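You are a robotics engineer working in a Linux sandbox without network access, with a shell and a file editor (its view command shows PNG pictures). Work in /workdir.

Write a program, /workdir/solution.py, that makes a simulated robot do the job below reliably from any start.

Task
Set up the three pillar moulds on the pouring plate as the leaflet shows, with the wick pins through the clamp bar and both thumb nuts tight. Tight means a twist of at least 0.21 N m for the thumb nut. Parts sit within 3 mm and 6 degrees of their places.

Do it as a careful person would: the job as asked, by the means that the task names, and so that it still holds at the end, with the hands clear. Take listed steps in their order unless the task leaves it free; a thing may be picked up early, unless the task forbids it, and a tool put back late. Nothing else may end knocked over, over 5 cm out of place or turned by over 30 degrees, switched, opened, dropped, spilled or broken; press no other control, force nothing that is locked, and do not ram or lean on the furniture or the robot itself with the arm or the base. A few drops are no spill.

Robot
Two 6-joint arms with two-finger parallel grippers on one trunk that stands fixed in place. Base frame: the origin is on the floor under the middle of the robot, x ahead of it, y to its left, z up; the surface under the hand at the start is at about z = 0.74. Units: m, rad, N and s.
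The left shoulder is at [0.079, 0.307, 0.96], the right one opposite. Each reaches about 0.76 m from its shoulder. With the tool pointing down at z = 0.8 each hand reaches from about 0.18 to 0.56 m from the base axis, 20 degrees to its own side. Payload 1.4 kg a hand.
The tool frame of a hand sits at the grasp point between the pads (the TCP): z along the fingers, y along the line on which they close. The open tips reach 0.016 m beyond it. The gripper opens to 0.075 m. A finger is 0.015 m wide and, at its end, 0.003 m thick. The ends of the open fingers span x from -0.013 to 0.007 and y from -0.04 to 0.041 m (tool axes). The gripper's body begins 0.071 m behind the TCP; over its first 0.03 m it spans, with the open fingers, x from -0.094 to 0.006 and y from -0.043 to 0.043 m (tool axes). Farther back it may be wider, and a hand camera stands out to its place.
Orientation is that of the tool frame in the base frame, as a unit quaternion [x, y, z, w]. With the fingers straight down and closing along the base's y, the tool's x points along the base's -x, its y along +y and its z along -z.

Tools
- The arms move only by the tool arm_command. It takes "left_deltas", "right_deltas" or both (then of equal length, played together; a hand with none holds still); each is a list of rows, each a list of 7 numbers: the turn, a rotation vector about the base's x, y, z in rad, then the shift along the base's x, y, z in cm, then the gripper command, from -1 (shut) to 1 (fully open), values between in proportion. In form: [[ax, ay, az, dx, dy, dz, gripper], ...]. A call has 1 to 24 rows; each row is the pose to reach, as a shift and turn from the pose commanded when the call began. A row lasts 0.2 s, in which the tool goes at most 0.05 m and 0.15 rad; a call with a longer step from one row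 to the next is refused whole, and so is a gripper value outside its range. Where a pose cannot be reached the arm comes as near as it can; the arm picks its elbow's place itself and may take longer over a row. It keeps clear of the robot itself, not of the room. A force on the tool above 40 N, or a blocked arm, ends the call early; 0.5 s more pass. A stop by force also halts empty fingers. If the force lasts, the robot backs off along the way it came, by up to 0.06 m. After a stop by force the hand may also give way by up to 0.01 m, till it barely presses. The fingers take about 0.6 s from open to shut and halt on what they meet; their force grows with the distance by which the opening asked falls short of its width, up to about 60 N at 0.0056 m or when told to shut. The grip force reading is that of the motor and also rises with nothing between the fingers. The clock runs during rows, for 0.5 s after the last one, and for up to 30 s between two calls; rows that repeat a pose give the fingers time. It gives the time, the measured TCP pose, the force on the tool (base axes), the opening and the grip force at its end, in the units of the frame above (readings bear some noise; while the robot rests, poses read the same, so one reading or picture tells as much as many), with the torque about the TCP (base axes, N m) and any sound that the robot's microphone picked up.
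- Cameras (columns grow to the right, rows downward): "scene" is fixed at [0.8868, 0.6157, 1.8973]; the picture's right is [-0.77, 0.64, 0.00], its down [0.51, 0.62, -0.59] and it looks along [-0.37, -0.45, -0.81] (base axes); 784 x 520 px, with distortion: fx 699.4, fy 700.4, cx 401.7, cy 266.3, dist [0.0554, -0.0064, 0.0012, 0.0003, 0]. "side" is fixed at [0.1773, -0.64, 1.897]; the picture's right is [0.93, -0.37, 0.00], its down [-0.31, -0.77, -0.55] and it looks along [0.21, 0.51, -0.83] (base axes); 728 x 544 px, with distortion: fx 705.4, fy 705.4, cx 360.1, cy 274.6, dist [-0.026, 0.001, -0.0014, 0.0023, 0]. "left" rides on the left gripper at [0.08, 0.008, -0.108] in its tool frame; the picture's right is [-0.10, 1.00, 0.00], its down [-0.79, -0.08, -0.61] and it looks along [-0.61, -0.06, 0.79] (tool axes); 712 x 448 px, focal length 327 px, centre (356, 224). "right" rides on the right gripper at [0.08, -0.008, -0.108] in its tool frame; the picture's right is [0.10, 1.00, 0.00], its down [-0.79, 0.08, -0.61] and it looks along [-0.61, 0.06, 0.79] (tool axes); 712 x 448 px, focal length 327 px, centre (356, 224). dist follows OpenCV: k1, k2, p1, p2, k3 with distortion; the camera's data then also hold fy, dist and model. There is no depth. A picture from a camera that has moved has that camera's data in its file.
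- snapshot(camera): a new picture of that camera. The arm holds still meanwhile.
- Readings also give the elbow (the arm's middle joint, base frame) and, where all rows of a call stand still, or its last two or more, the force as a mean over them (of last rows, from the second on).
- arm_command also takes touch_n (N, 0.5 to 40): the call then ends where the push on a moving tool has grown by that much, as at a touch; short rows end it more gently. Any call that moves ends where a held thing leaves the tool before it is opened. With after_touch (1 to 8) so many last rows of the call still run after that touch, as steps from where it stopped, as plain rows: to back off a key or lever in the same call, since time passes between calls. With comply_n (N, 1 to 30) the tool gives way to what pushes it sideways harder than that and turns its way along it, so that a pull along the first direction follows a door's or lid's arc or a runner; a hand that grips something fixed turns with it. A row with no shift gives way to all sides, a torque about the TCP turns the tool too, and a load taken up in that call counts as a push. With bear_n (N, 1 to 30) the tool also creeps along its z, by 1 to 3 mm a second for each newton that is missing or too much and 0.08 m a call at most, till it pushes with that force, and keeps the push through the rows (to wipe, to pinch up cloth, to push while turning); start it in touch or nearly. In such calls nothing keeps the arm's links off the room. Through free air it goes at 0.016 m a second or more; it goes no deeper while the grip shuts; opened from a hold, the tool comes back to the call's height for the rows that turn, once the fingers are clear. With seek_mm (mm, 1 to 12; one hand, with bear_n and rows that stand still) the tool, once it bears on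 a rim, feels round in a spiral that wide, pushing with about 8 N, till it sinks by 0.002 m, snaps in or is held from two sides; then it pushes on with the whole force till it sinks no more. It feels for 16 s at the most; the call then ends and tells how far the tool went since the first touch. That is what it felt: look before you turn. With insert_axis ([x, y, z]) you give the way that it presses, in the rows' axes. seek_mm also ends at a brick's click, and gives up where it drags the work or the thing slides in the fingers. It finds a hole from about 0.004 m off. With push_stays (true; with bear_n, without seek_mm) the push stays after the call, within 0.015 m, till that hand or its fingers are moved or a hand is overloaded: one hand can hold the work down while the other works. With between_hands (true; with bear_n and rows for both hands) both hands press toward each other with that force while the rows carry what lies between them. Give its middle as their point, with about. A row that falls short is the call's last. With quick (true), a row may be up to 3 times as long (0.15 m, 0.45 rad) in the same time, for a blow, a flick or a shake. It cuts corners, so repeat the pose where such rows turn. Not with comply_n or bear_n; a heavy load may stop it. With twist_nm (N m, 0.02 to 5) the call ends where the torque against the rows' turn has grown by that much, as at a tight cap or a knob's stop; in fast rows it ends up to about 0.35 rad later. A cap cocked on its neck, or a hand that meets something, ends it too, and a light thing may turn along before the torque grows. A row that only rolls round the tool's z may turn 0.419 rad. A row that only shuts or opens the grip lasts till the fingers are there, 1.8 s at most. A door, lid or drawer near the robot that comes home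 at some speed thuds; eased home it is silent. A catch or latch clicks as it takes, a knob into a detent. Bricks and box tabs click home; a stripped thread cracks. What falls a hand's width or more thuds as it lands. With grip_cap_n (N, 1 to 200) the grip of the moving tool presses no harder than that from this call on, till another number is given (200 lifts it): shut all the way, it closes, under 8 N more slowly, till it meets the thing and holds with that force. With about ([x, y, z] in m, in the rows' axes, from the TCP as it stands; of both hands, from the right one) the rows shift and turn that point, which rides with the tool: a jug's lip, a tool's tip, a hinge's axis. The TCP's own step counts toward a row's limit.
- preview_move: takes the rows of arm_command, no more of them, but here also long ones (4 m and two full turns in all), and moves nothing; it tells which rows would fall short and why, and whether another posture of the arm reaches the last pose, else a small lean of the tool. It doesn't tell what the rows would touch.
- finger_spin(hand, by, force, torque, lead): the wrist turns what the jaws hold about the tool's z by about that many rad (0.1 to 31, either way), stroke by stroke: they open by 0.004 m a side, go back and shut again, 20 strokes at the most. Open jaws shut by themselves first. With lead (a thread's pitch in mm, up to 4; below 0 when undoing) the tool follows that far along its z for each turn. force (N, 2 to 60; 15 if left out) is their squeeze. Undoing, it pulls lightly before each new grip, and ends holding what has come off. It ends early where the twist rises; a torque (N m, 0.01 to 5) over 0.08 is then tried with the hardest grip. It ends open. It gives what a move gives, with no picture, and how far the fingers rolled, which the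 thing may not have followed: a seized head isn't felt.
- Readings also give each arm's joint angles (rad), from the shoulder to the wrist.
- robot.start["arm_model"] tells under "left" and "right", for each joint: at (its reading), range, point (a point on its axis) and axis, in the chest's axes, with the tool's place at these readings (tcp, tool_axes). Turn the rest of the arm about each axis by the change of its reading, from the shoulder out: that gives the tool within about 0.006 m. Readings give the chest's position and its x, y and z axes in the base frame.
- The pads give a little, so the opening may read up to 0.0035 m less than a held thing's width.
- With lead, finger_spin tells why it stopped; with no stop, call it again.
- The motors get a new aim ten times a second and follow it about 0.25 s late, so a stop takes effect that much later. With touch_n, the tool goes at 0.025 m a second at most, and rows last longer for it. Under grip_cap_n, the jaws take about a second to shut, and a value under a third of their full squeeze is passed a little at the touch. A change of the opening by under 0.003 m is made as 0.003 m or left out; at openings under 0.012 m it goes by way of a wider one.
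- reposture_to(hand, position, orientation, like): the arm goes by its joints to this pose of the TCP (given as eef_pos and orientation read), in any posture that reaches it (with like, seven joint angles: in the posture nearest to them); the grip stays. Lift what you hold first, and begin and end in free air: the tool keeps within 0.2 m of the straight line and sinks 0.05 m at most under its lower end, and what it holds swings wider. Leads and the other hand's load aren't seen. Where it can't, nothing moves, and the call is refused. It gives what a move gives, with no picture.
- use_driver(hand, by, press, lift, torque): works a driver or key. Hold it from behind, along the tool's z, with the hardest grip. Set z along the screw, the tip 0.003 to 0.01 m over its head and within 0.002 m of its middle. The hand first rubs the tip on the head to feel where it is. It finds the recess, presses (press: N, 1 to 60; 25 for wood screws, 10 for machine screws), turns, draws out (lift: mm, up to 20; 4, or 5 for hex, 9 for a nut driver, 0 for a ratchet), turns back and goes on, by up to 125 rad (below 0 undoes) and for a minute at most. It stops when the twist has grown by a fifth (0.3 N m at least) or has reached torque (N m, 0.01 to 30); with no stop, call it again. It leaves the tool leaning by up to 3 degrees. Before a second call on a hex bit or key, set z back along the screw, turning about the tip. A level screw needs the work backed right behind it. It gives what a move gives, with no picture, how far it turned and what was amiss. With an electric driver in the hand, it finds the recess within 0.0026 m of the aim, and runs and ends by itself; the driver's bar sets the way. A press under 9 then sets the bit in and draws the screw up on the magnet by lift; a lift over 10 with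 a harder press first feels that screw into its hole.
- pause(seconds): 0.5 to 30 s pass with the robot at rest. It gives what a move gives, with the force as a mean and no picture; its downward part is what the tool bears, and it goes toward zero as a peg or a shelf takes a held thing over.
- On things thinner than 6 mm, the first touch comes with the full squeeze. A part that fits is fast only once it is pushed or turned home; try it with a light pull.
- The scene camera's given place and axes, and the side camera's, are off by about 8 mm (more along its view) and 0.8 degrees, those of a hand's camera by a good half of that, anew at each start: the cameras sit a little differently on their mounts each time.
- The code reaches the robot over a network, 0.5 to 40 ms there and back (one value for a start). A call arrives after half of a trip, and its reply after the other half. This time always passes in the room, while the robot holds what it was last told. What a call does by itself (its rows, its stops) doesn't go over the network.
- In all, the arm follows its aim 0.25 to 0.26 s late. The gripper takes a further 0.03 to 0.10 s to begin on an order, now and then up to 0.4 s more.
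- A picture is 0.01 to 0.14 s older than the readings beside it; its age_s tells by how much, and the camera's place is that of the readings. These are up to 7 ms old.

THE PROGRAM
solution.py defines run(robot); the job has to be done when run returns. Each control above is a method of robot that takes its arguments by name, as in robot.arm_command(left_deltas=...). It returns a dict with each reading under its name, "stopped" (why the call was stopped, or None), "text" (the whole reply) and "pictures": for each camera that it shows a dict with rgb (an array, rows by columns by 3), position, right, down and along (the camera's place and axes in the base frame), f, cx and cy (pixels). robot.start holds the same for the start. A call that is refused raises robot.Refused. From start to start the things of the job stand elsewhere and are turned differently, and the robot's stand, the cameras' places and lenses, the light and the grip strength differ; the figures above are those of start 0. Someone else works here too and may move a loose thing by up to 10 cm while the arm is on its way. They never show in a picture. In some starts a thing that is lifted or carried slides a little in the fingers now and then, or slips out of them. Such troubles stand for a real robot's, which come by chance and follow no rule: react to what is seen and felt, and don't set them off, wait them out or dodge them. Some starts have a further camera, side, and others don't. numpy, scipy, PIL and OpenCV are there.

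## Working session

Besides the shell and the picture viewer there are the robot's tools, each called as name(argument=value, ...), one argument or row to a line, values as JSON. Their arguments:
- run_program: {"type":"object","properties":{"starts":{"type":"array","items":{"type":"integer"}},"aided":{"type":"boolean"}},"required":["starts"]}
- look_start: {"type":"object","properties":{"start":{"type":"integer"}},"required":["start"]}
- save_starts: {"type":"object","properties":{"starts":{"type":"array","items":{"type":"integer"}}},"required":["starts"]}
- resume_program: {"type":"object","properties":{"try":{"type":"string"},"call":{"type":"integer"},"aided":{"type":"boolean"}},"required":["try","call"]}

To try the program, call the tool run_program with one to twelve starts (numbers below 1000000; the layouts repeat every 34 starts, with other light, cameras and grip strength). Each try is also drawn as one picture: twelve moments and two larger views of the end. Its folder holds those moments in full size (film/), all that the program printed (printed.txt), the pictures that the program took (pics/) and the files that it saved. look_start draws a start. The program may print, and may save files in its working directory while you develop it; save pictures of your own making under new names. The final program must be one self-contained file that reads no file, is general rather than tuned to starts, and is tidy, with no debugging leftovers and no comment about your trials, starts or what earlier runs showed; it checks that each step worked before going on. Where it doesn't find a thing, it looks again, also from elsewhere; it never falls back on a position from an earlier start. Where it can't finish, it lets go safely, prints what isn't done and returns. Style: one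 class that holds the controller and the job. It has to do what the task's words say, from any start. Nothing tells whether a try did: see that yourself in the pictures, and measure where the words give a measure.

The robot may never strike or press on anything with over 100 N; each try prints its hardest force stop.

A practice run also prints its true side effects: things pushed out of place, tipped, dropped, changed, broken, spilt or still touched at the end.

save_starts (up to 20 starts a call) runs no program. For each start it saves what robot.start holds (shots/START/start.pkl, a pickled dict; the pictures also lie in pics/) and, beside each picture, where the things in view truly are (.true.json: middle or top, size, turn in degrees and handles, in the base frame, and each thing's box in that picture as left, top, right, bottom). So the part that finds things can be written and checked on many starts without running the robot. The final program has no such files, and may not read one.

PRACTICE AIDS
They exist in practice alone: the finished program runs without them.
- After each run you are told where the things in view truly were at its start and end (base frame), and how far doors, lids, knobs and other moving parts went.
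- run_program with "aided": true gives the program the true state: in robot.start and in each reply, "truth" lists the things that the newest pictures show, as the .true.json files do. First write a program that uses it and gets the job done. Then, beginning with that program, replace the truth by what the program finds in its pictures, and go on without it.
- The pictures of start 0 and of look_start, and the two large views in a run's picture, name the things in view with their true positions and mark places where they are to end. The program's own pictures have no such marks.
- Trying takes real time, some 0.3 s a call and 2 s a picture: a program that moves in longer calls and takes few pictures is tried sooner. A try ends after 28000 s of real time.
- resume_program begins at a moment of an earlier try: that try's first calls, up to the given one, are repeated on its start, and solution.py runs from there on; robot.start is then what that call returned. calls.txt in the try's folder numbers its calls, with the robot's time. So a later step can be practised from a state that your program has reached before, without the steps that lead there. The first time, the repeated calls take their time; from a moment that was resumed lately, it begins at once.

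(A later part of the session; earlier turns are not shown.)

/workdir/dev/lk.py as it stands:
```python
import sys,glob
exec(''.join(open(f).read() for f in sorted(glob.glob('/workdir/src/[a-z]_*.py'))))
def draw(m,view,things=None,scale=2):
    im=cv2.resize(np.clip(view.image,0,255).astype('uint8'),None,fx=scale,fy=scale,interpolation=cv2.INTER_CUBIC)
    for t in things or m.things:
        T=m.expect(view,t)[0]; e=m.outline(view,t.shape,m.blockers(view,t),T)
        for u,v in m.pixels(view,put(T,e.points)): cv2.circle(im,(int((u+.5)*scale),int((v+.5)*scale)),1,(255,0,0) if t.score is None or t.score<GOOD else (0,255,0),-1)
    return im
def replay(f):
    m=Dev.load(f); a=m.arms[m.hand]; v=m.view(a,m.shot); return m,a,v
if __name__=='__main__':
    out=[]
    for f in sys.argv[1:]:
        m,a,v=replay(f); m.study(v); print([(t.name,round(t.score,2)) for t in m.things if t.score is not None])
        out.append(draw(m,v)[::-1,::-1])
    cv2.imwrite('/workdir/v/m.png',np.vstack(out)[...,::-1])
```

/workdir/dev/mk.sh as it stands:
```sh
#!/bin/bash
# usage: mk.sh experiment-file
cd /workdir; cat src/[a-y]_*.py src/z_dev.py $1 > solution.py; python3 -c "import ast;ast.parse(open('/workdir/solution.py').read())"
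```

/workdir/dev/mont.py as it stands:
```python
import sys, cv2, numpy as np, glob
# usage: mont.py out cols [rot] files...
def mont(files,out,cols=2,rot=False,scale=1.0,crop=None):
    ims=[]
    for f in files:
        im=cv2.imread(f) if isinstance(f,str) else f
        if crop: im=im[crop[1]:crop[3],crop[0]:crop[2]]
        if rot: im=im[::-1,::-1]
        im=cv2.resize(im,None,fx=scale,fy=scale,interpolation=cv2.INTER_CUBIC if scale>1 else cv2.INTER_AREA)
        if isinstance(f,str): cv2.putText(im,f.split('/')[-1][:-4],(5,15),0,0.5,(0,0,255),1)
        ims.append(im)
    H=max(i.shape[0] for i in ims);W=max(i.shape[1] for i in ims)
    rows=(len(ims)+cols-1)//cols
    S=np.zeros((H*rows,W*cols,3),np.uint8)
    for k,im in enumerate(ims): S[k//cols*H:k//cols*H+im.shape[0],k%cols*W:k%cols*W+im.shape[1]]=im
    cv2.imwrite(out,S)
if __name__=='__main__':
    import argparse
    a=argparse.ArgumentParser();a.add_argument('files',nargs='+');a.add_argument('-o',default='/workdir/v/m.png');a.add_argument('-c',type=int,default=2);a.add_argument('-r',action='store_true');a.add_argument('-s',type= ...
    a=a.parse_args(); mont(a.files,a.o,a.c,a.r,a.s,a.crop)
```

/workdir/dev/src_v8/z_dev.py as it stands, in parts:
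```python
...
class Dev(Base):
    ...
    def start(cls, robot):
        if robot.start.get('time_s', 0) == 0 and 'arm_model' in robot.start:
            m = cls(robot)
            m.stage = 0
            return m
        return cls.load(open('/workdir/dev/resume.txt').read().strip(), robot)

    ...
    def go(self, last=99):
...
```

View /workdir/v/m.png

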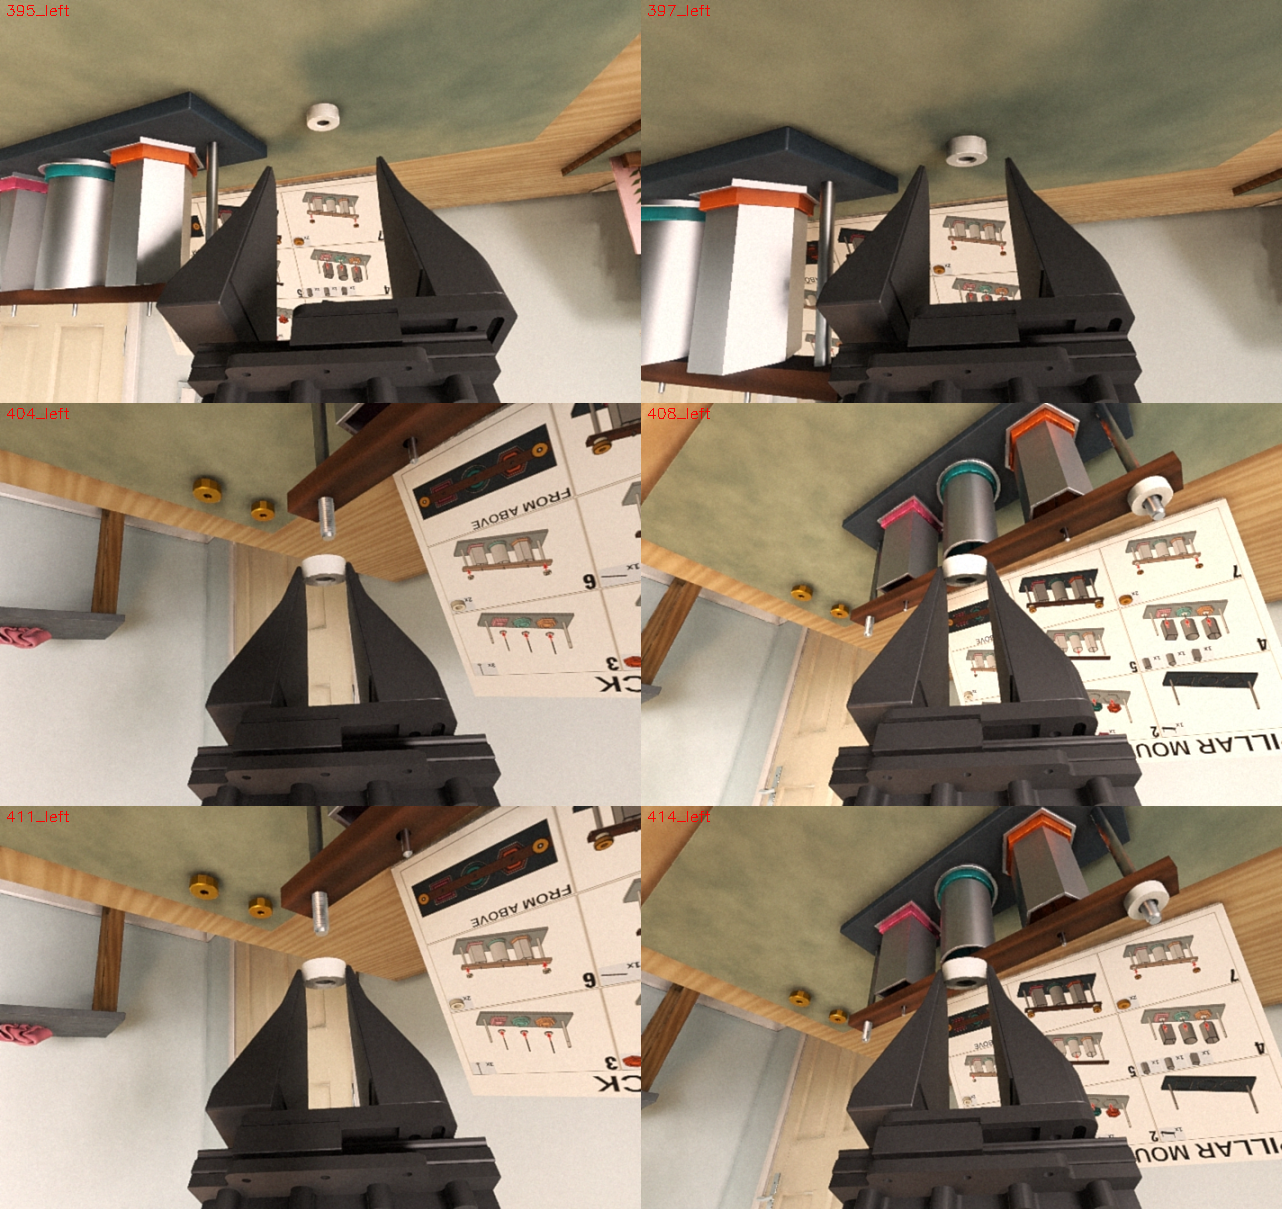

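```bash
cd /workdir; ls runs/054_start123/pics/*.png | xargs -n1 basename | tr '\n' ' ' | sed 's/.png//g' | cut -c1-2600
```

```text
000_left 000_right 000_scene 000_side 004_left 007_left 009_left 012_left 015_left 018_left 021_left 028_right 031_right 035_left 037_left 045_left 048_left 060_left 064_left 067_left 070_left 073_left 076_left 079_left 082_left 084_left 089_right 092_right 094_right 097_right 099_right 102_right 107_left 110_left 112_left 115_left 118_left 122_left 127_right 129_right 132_right 134_right 136_right 139_right 143_left 145_left 147_left 154_left 156_left 164_left 169_left 171_left 173_left 184_left 186_left 192_left 196_left 199_left 201_left 208_left 210_left 220_left 225_left 228_left 230_left 236_left 238_left 247_left 251_left 259_left 263_left 265_left 267_left 276_left 278_left 282_left 286_left 288_left 291_left 297_left 301_left 303_left 307_left 311_left 314_left 316_left 318_left 321_left 326_right 328_right 331_right 333_right 336_left 338_left 341_left 344_left 347_left 351_left 353_left 355_left 357_left 362_right 364_right 367_right 369_right 372_right 374_right 377_right 380_left 383_left 386_left 388_left 390_left 392_left 394_left 398_right 400_right 402_right 404_right 406_right 408_right 412_left 414_left 416_left 418_left 422_left 425_right 429_left 431_left 435_right 437_right 441_left 444_left 446_left 448_left 451_left 456_right 459_right 462_right 464_right 468_left 470_left 473_left 475_left 477_left 479_left 483_right 485_right 488_right 490_right 493_left 495_left 497_left 499_left 503_right 507_left 511_right 514_right 516_right 518_right 520_right 524_left 526_left 528_left 531_left 535_left 537_left 539_left 542_left 544_left 546_left 548_left 553_right 555_right 557_right 559_right 563_left 565_left 567_left 569_left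 573_right 578_left 583_right 587_right 589_right 592_left 594_left 596_left 598_left 600_left 602_left 604_left 607_left 612_right 614_right 616_right 618_right 621_left 623_left 626_left 630_left 632_left 634_left 638_right 640_right 643_right 645_right 647_right 649_right 654_left 656_left 658_left 660_left 662_left 664_left 666_left 668_left 670_left 672_left 675_left 679_right 681_right 683_right 685_right 687_right 689_right 692_left 695_left 699_right 703_left 706_left 708_left 711_left 716_right 719_right 722_right 724_right 726_right 729_right 733_left 737_left 740_left 742_left 744_left 746_left 748_left 750_left 752_left 757_right 759_right 761_right 763_right 767_left 769_left 771_left 776_right 778_right 781_right 783_right 785_right 789_left 791_left 793_left 797_left 
```

View /workdir/runs/054_start123/film.png

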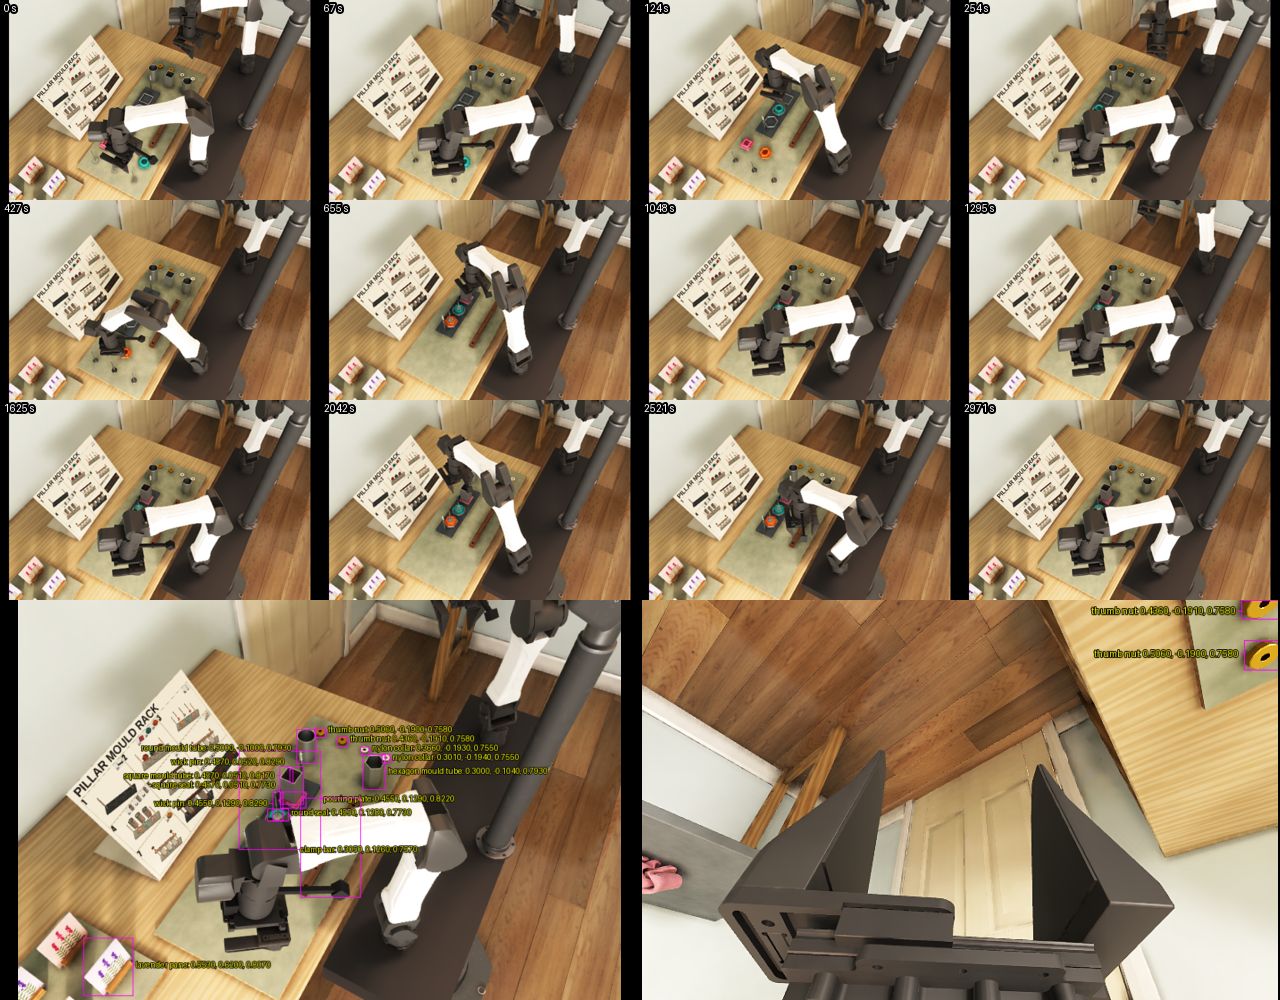

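```bash
cd /workdir; cp solution.py dev/clean_054.py; cat dev/x2.py; ls dev/dump; dev/mk.sh dev/x2.py; P=runs/054_start123/pics; python3 dev/mont.py $P/{012_left,028_right,031_right,035_left,037_left,089_right}.png -c 2 -s 0.9
```

```text
def run(robot):
    Dev.start(robot).go()
dev/dump
```

View /workdir/v/m.png

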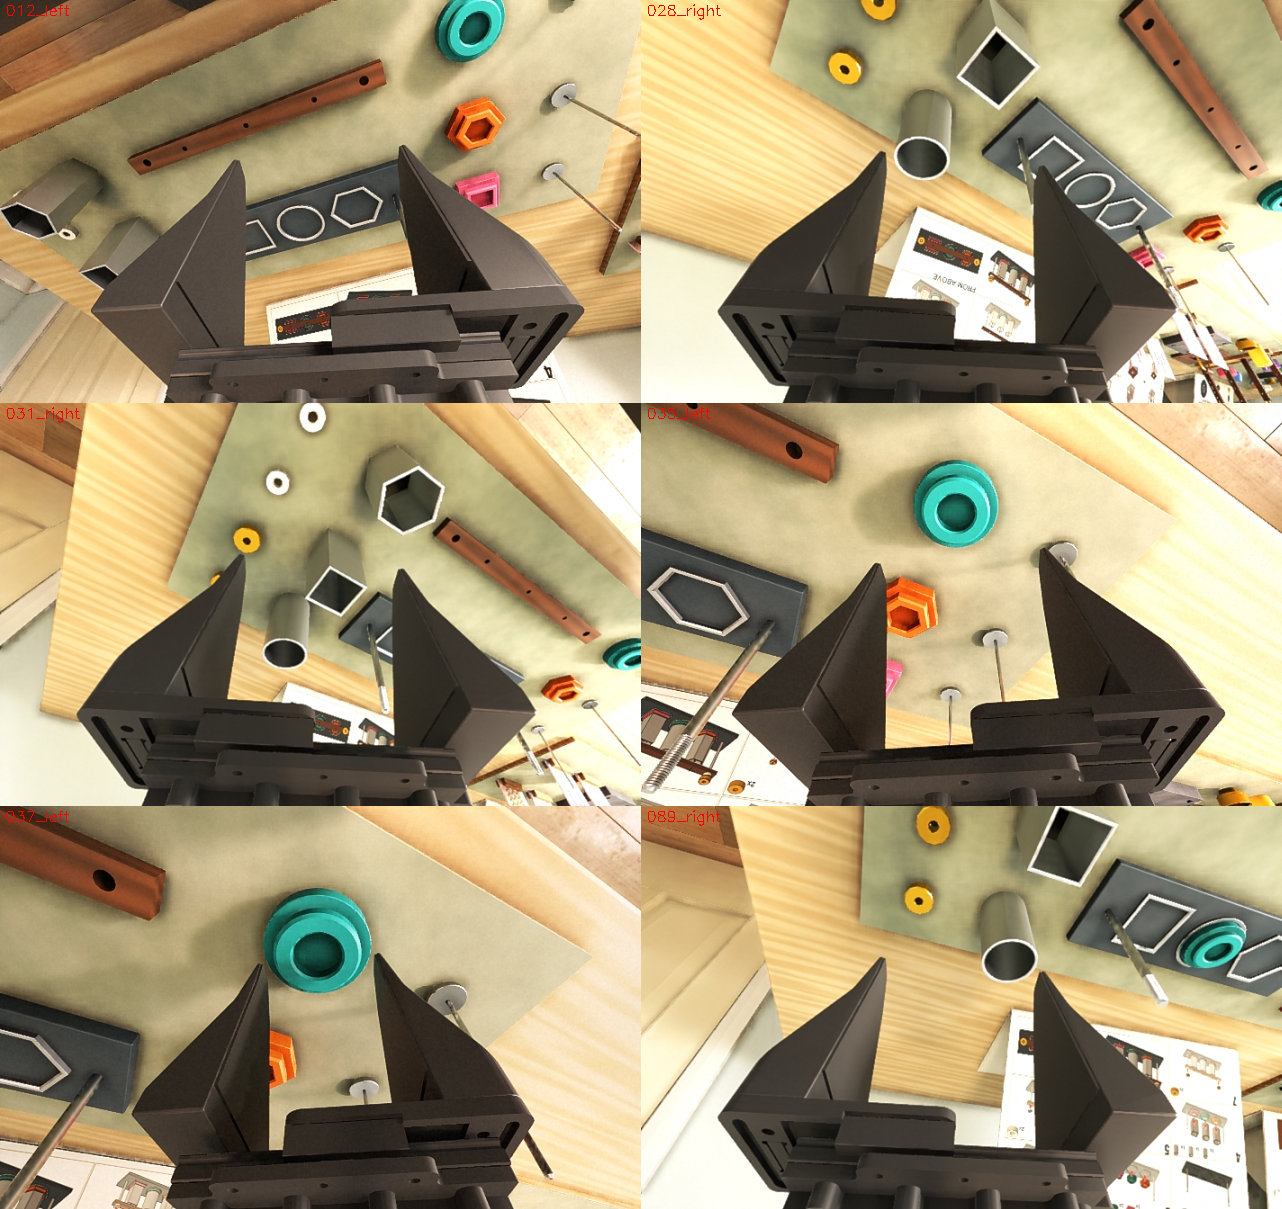

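```bash
cd /workdir; cat > dev/x20.py <<'EOF'


def run(robot):
    Dev.start(robot).go(3)
EOF
dev/mk.sh dev/x20.py
```

```text
(no output)
```

run_program(
  starts=[123],
  aided=true,
)

```text
start 123: the program ran to its end; ended at 368 s after 130 calls; force stops 0; side effects: none; picture: runs/055_start123/film.png
truly, at the start (base frame, m): pouring plate middle [0.455, 0.129, 0.822], turned -89.0 degrees; hexagon seal middle [0.391, 0.358, 0.761], turned -89.0 degrees; wick pin middle [0.49, 0.45, 0.805], turned -89.0 degrees; hexagon mould tube middle [0.3, -0.104, 0.793], turned -89.0 degrees; round seal middle [0.291, 0.356, 0.761], turned -89.0 degrees; wick pin middle [0.39, 0.448, 0.805], turned -89.0 degrees; round mould tube middle [0.5, -0.1, 0.793], turned -89.0 degrees; square seal middle [0.491, 0.36, 0.761], turned -89.0 degrees; wick pin middle [0.29, 0.446, 0.805], turned -89.0 degrees; square mould tube middle [0.4, -0.102, 0.793], turned -89.0 degrees; clamp bar middle [0.305, 0.126, 0.757], turned -89.0 degrees; nylon collar middle [0.301, -0.194, 0.755], turned -89.0 degrees; nylon collar middle [0.366, -0.193, 0.755], turned -89.0 degrees; thumb nut middle [0.436, -0.191, 0.758], turned -89.0 degrees; thumb nut middle [0.506, -0.19, 0.758], turned -89.0 degrees; lavender pane middle [0.553, 0.62, 0.807], turned -90.0 degrees
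truly, at the end (base frame, m): pouring plate middle [0.455, 0.129, 0.822], turned -89.0 degrees; hexagon seal middle [0.454, 0.207, 0.773], turned -150.0 degrees; wick pin middle [0.49, 0.45, 0.805], turned -89.0 degrees; hexagon mould tube middle [0.3, -0.104, 0.793], turned -89.0 degrees; round seal middle [0.455, 0.129, 0.773], turned 162.0 degrees; wick pin middle [0.39, 0.448, 0.805], turned -89.0 degrees; round mould tube middle [0.5, -0.1, 0.793], turned -89.0 degrees; square seal middle [0.491, 0.36, 0.761], turned -89.0 degrees; wick pin middle [0.29, 0.446, 0.805], turned -89.0 degrees; square mould tube middle [0.4, -0.102, 0.793], turned -89.0 degrees; clamp bar middle [0.305, 0.126, 0.757], turned -89.0 degrees; nylon collar middle [0.301, -0.194, 0.755], turned -89.0 degrees; nylon collar middle [0.366, -0.193, 0.755], turned -89.0 degrees; thumb nut middle [0.436, -0.191, 0.758], turned -89.0 degrees; thumb nut middle [0.506, -0.19, 0.758], turned -89.0 degrees; lavender pane middle [0.553, 0.62, 0.807], turned -90.0 degrees
```

```bash
cd /workdir; cut -c1-330 runs/055_start123/log.txt | head -90
```

```text
STEP 0 parts found
  look 3 left t=8.4 [0. 0. 0.] [0. 0. 0.]  0.0 
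  look 5 left t=18.9 [0. 0. 0.] [0. 0. 0.]  0.0 
  finds [('plate', 0.67, [447.0, 130.0]), ('plate', 0.66, [447.0, 130.0]), ('plate', 0.55, [447.0, 130.0]), ('plate', 0.55, [447.0, 130.0])] 11
  look 7 left t=22.5 [-0.2 -0.3 -0.5] [ 0.3 -0.3 -0. ] ppl1.23 0.2 
  finds [('clamp bar', 0.74, [311.0, 129.0]), ('clamp bar', 0.74, [311.0, 129.0]), ('clamp bar', 0.74, [311.0, 129.0]), ('clamp bar', 0.74, [311.0, 129.0])] 19
  look 9 left t=32.5 [ 1.1 -0.5  0.3] [-0.  -0.2 -0.1] ppl1.25 cba1.23 0.2 
  finds [('wick pin', 0.74, [396.0, 450.0]), ('wick pin', 0.73, [396.0, 450.0]), ('wick pin', 0.73, [397.0, 450.0]), ('wick pin', 0.72, [396.0, 450.0]), ('hexagon seal', 0.71, [398.0, 360.0]), ('hexagon seal', 0.71, [398.0, 360.0]), ('hexagon seal', 0.71, [398.0, 360.0]), ('hexagon seal', 0.71, [398.0, 360.0]), ('round tube', 0.
  FORGET round tube [402. 162. 751.] 0.3351358695065861
  look 11 left t=41.3 [-0.8 -0.4 -0.3] [-0.2 -0.1  0. ] ppl1.20 cba1.18 wpi1.11 hse1.11 rtu0.34 0.2 
  finds [('wick pin', 0.74, [296.0, 448.0]), ('wick pin', 0.74, [296.0, 448.0]), ('wick pin', 0.74, [296.0, 449.0]), ('round seal', 0.7, [298.0, 359.0]), ('round seal', 0.7, [298.0, 359.0]), ('collar', 0.58, [295.0, 447.0]), ('collar', 0.57, [294.0, 447.0]), ('collar', 0.57, [295.0, 447.0]), ('round tube', 0.54, [396.0, 182.0]),
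  look 13 left t=48.9 [ 1.9  0.4 -0.9] [-0.2  0.1 -0.1] wpi1.15 hse1.12 0.1 
  finds [('square seal', 0.67, [500.0, 363.0]), ('square seal', 0.67, [500.0, 363.0]), ('square seal', 0.67, [500.0, 363.0]), ('square seal', 0.67, [500.0, 363.0]), ('square seal', 0.67, [500.0, 363.0]), ('collar', 0.54, [495.0, 453.0])] 33
  look 15 left t=54.4 [-0.8 -0.1 -0.3] [ 0.   0.1 -0.1] sse1.07 cco0.86 0.1 
  finds [] 34
  look 17 left t=60.0 [-0.5 -0.1 -0.3] [-0.   0.1  0.1] ppl1.14 0.1 
  finds [] 37
  look 21 right t=74.0 [ 3.9  1.1 -0.1] [-0.3  1.4 -3.2] ppl1.25 cba1.19 0.4 
  finds [('thumb nut', 0.68, [511.0, -189.0]), ('square tube', 0.68, [404.0, -101.0]), ('square tube', 0.67, [404.0, -101.0]), ('square tube', 0.67, [404.0, -101.0]), ('square tube', 0.67, [404.0, -101.0]), ('thumb nut', 0.67, [511.0, -189.0]), ('thumb nut', 0.59, [441.0, -190.0]), ('thumb nut', 0.58, [441.0, -190.0]), ('hexagon
  look 23 right t=80.0 [0.9 0.7 1. ] [ 0.3 -0.1  0.2] ppl1.25 cba1.20 stu1.09 0.1 
  finds [('collar', 0.7, [306.0, -193.0]), ('collar', 0.7, [306.0, -193.0]), ('collar', 0.68, [371.0, -192.0]), ('collar', 0.67, [371.0, -192.0]), ('wick pin', 0.52, [308.0, -193.0]), ('wick pin', 0.51, [308.0, -193.0])] 41
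  look 25 right t=83.1 [-0.1 -0.5 -0.2] [ 0.2 -0.1  0.2] ppl1.18 cba1.16 stu1.13 cco1.05 0.1 
  finds [] 42
  look 29 left t=95.3 [ 0.2 -0.3 -0.3] [ 0. -0.  0.] ppl1.18 cba1.13 rtu0.31 0.2 
  finds [] 43
  fallen [] 52
  look 31 left t=107.8 [-0.2 -1.3 -0.7] [-0.1 -0.  -0.1] ppl1.14 cba1.13 rtu0.21 0.3 
  finds [] 53
  fallen [] 64
  look 34 left t=126.3 [-0.3  0.4  0.6] [-0.1 -0.  -0.2] ppl1.17 wpi1.11 hse1.05 wpi1.11 rse1.11 sse1.06 0.2 
  finds [] 64
  fallen [] 74
  look 37 left t=143.8 [-1.   0.3  0.4] [ 0.2 -0.2  0.2] ppl1.15 cba1.10 hse1.01 rse1.05 rtu0.47 0.2 
  finds [] 75
  fallen [('wick pin', 0.45, [-307.0, -2.0, 52.0], 44)] 84
  look 39 left t=156.8 [-1.6 -1.  -0.2] [0.  0.1 0. ] ppl1.12 cba1.15 wpi1.01 hse0.98 wpi0.81 0.3 
  look 41 left t=161.4 [ 0.7 -0.2 -0. ] [-0.1 -0.  -0.1] wpi1.10 sse1.07 wpi0.72 0.1 
  refuted wick pin 25
   cmp wick pin [474.9 443.5 800.4] [-15.1  -6.5  -4.6] -34.2 -89.0 tilt 0 rel [-320.4   40.3   54. ]
  look 44 right t=170.0 [-0.8 -0.6 -0.2] [-0.3 -0.1 -0.3] ppl1.18 cba1.15 stu1.10 0.1 
  finds [] 85
  fallen [('wick pin', 0.62, [105.0, -61.0, 6.0], 94), ('wick pin', 0.52, [114.0, -70.0, 20.0], 109), ('wick pin', 0.51, [113.0, -67.0, 15.0], 107), ('wick pin', 0.51, [107.0, -72.0, 22.0], 84)] 94
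  look 48 left t=193.0 [ 0.  -0.1  0.1] [ 0.1 -0.  -0. ] ppl1.12 cba1.08 stu1.05 htu0.84 wpi0.38 0.2 
  refuted wick pin 94
   cmp wick pin [402.3  24.3 757.3] [  12.3 -423.7  -47.7] 4.4 -89.0 tilt 0 rel [-319.8  -60.7   54. ]
  FORGET wick pin [376.  63. 788.] 0.2527908607004972
  look 50 left t=194.6 [0.1 0.1 0.1] [0.1 0.  0. ] ppl1.10 cba1.06 stu1.06 htu0.87 wpi0.25 0.2 
  refuted wick pin 109
   cmp wick pin [393.4  15.1 771.2] [   3.4 -432.9  -33.8] 20.3 -89.0 tilt 0 rel [-319.8  -60.8   54. ]
  look 55 right t=210.6 [-0.7  0.4 -0. ] [-0.3 -0.  -0.2] ppl1.15 cba1.11 stu1.12 htu0.67 0.3 
  finds [] 96
  fallen [('wick pin', 0.5, [121.0, 40.0, 52.0], 67)] 101
  look 57 right t=221.7 [-1.  -0.  -0.2] [0.2 0.2 0. ] ppl1.08 rtu0.23 htu0.70 wpi0.67 0.3 
  refuted wick pin 67
   cmp wick pin [503.2   9.9 803.2] [  13.2 -440.1   -1.8] -175.2 -89.0 tilt 0 rel [-320.5   39.2   54. ]
  look 59 right t=225.2 [-1.   1.3 -0.1] [0.1 0.2 0. ] ppl1.20 tnu1.01 tnu0.93 htu0.69 0.2 
  finds [] 102
  fallen [('wick pin', 0.58, [167.0, 79.0, 28.0], 111), ('wick pin', 0.57, [166.0, 80.0, 28.0], 109), ('wick pin', 0.46, [152.0, 72.0, 39.0], 86), ('wick pin', 0.46, [152.0, 73.0, 38.0], 87)] 107
  look 61 right t=233.7 [-0.3 -0.2  0.3] [ 0.   0.1 -0. ] ppl1.07 htu0.65 wpi0.72 0.2 
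  refuted wick pin 111
   cmp wick pin [543.7 -34.6 779.4] [  53.7 -484.6  -25.6] 163.4 -89.0 tilt 0 rel [-320.6   38.9   54. ]
  look 63 right t=235.3 [-0.4  0.1  0.6] [ 0.1  0.  -0.1] ppl1.07 htu0.67 wpi0.41 0.2 
  refuted wick pin 86
   cmp wick pin [536.4 -20.2 790.1] [  46.4 -470.2  -14.9] -176.8 -89.0 tilt 0 rel [-320.5   39.    54. ]
  look 65 right t=238.8 [0. 0. 0.] [0. 0. 0.] wpi0.44 0.1 
  refuted wick pin 111
   cmp wick pin [ 566.7 -241.   778.2] [  76.7 -691.   -26.8] 160.7 -89.0 tilt 0 rel [-320.5   39.    54. ]
  look 67 right t=242.0 [ 1.4 -1.1 -0.3] [ 0.1 -0.2 -0.1] ppl1.19 stu1.14 tnu0.98 htu0.66 cco1.09 0.1 
  finds [] 109
  fallen [('wick pin', 0.61, [305.0, -100.0, 48.0], 19), ('wick pin', 0.58, [365.0, -102.0, 27.0], 108)] 119
  look 69 right t=255.5 [-2.1  0.6  0.1] [ 0.1 -0.1 -0.2] ppl1.13 stu1.11 wpi0.78 0.2 
  look 71 right t=259.8 [3.5 0.8 0.1] [ 0.1 -0.   0.4] ppl1.17 cba0.87 stu1.07 wpi0.79 0.3 
  refuted wick pin 12
   cmp wick pin [ 364.1 -180.9  809. ] [ -25.9 -628.9    4. ] 158.4 -89.0 tilt 0 rel [-319.9  -60.6   54. ]
  look 73 right t=264.6 [-0.1  1.2 -0.3] [ 0.  -0.1  0.1] ppl1.15 stu1.07 htu0.73 wpi0.56 0.2 
  refuted wick pin 108
   cmp wick pin [ 366.6 -236.   778.5] [ -23.4 -684.   -26.5] -77.7 -89.0 tilt 0 rel [-319.9  -60.6   54. ]
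  look 76 left t=272.1 [-0.1  0.3 -0.2] [0.  0.1 0.1] wpi1.10 cco0.83 0.1 
  finds [] 120
  fallen [('wick pin', 0.55, [-321.0, 40.0, 46.0], 5)] 124
  look 78 left t=281.5 [-0.8 -0.1 -0.1] [-0.1  0.1 -0. ] ppl1.13 hse1.00 wpi1.04 0.2 
  look 80 left t=286.0 [ 0.5 -0.3 -0. ] [-0.  -0.1 -0.1] wpi1.16 wpi1.07 0.1 
  confirmed wick pin 0
   cmp wick pin [494.8 451.8 806.4] [4.8 1.8 1.4] -158.3 -89.0 tilt 0 rel [-320.5   39.4   54. ]
CHECKPOINT stage 1 call 80 t=286.0 cpu=125 clock=20:39:41
STEP 1 plate within reach
   cmp plate [459.1 131.1 822.4] [4.1 2.1 0.4] -89.2 -89.0 tilt 0 rel [-0.  0. 71.]
   cmp clamp bar [309.3 129.2 757.1] [4.3 3.2 0.1] -89.3 -89.0 tilt 0 rel [   0.9 -150.     6. ]
   cmp wick pin [394.9 450.3 805. ] [4.9 2.3 0. ] -78.4 -89.0 tilt 0 rel [-319.9  -60.6   54. ]
   cmp hexagon seal [396.  360.4 761.4] [5.  2.4 0.4] -89.2 -89.0 tilt 0 rel [-229.9  -60.9   10. ]
```

```bash
cd /workdir; cat > dev/x20.py <<'EOF'


def run(robot):
    Dev.start(robot).go(15)
EOF
dev/mk.sh dev/x20.py
```

```text
(no output)
```

run_program(
  starts=[116],
  aided=true,
)

```text
start 116: the program ran to its end; ended at 646 s after 417 calls; force stops 0; side effects: none; picture: runs/056_start116/film.png
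truly, at the start (base frame, m): pouring plate middle [0.563, 0.041, 0.822], turned -91.0 degrees; hexagon seal middle [0.507, 0.272, 0.761], turned -91.0 degrees; wick pin middle [0.609, 0.36, 0.805], turned -91.0 degrees; hexagon mould tube middle [0.398, -0.186, 0.793], turned -91.0 degrees; round seal middle [0.407, 0.274, 0.761], turned -91.0 degrees; wick pin middle [0.509, 0.362, 0.805], turned -91.0 degrees; round mould tube middle [0.598, -0.19, 0.793], turned -91.0 degrees; square seal middle [0.607, 0.27, 0.761], turned -91.0 degrees; wick pin middle [0.409, 0.364, 0.805], turned -91.0 degrees; square mould tube middle [0.498, -0.188, 0.793], turned -91.0 degrees; clamp bar middle [0.413, 0.044, 0.757], turned -91.0 degrees; nylon collar middle [0.397, -0.276, 0.755], turned -91.0 degrees; nylon collar middle [0.462, -0.277, 0.755], turned -91.0 degrees; thumb nut middle [0.532, -0.278, 0.758], turned -91.0 degrees; thumb nut middle [0.602, -0.28, 0.758], turned -91.0 degrees; pillar mould work board middle [0.503, 0.042, 0.745], turned -91.0 degrees
truly, at the end (base frame, m): pouring plate middle [0.52, 0.041, 0.822], turned -89.0 degrees; hexagon seal middle [0.519, 0.119, 0.773], turned -90.0 degrees; wick pin middle [0.522, -0.036, 0.829], turned -132.0 degrees; hexagon mould tube middle [0.518, 0.119, 0.817], turned -30.0 degrees; round seal middle [0.52, 0.042, 0.773], turned -124.0 degrees; wick pin middle [0.52, 0.042, 0.829], turned -118.0 degrees; round mould tube middle [0.52, 0.042, 0.817], turned -87.0 degrees; square seal middle [0.521, -0.037, 0.773], turned -90.0 degrees; wick pin middle [0.519, 0.12, 0.829], turned -157.0 degrees; square mould tube middle [0.522, -0.037, 0.817], turned -89.0 degrees; clamp bar middle [0.52, 0.041,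 0.866], turned -89.0 degrees; nylon collar middle [0.519, 0.171, 0.876], turned -52.0 degrees; nylon collar middle [0.522, -0.089, 0.876], turned -64.0 degrees; thumb nut middle [0.518, 0.171, 0.896], turned -47.0 degrees; thumb nut middle [0.522, -0.089, 0.896], turned -64.0 degrees
```

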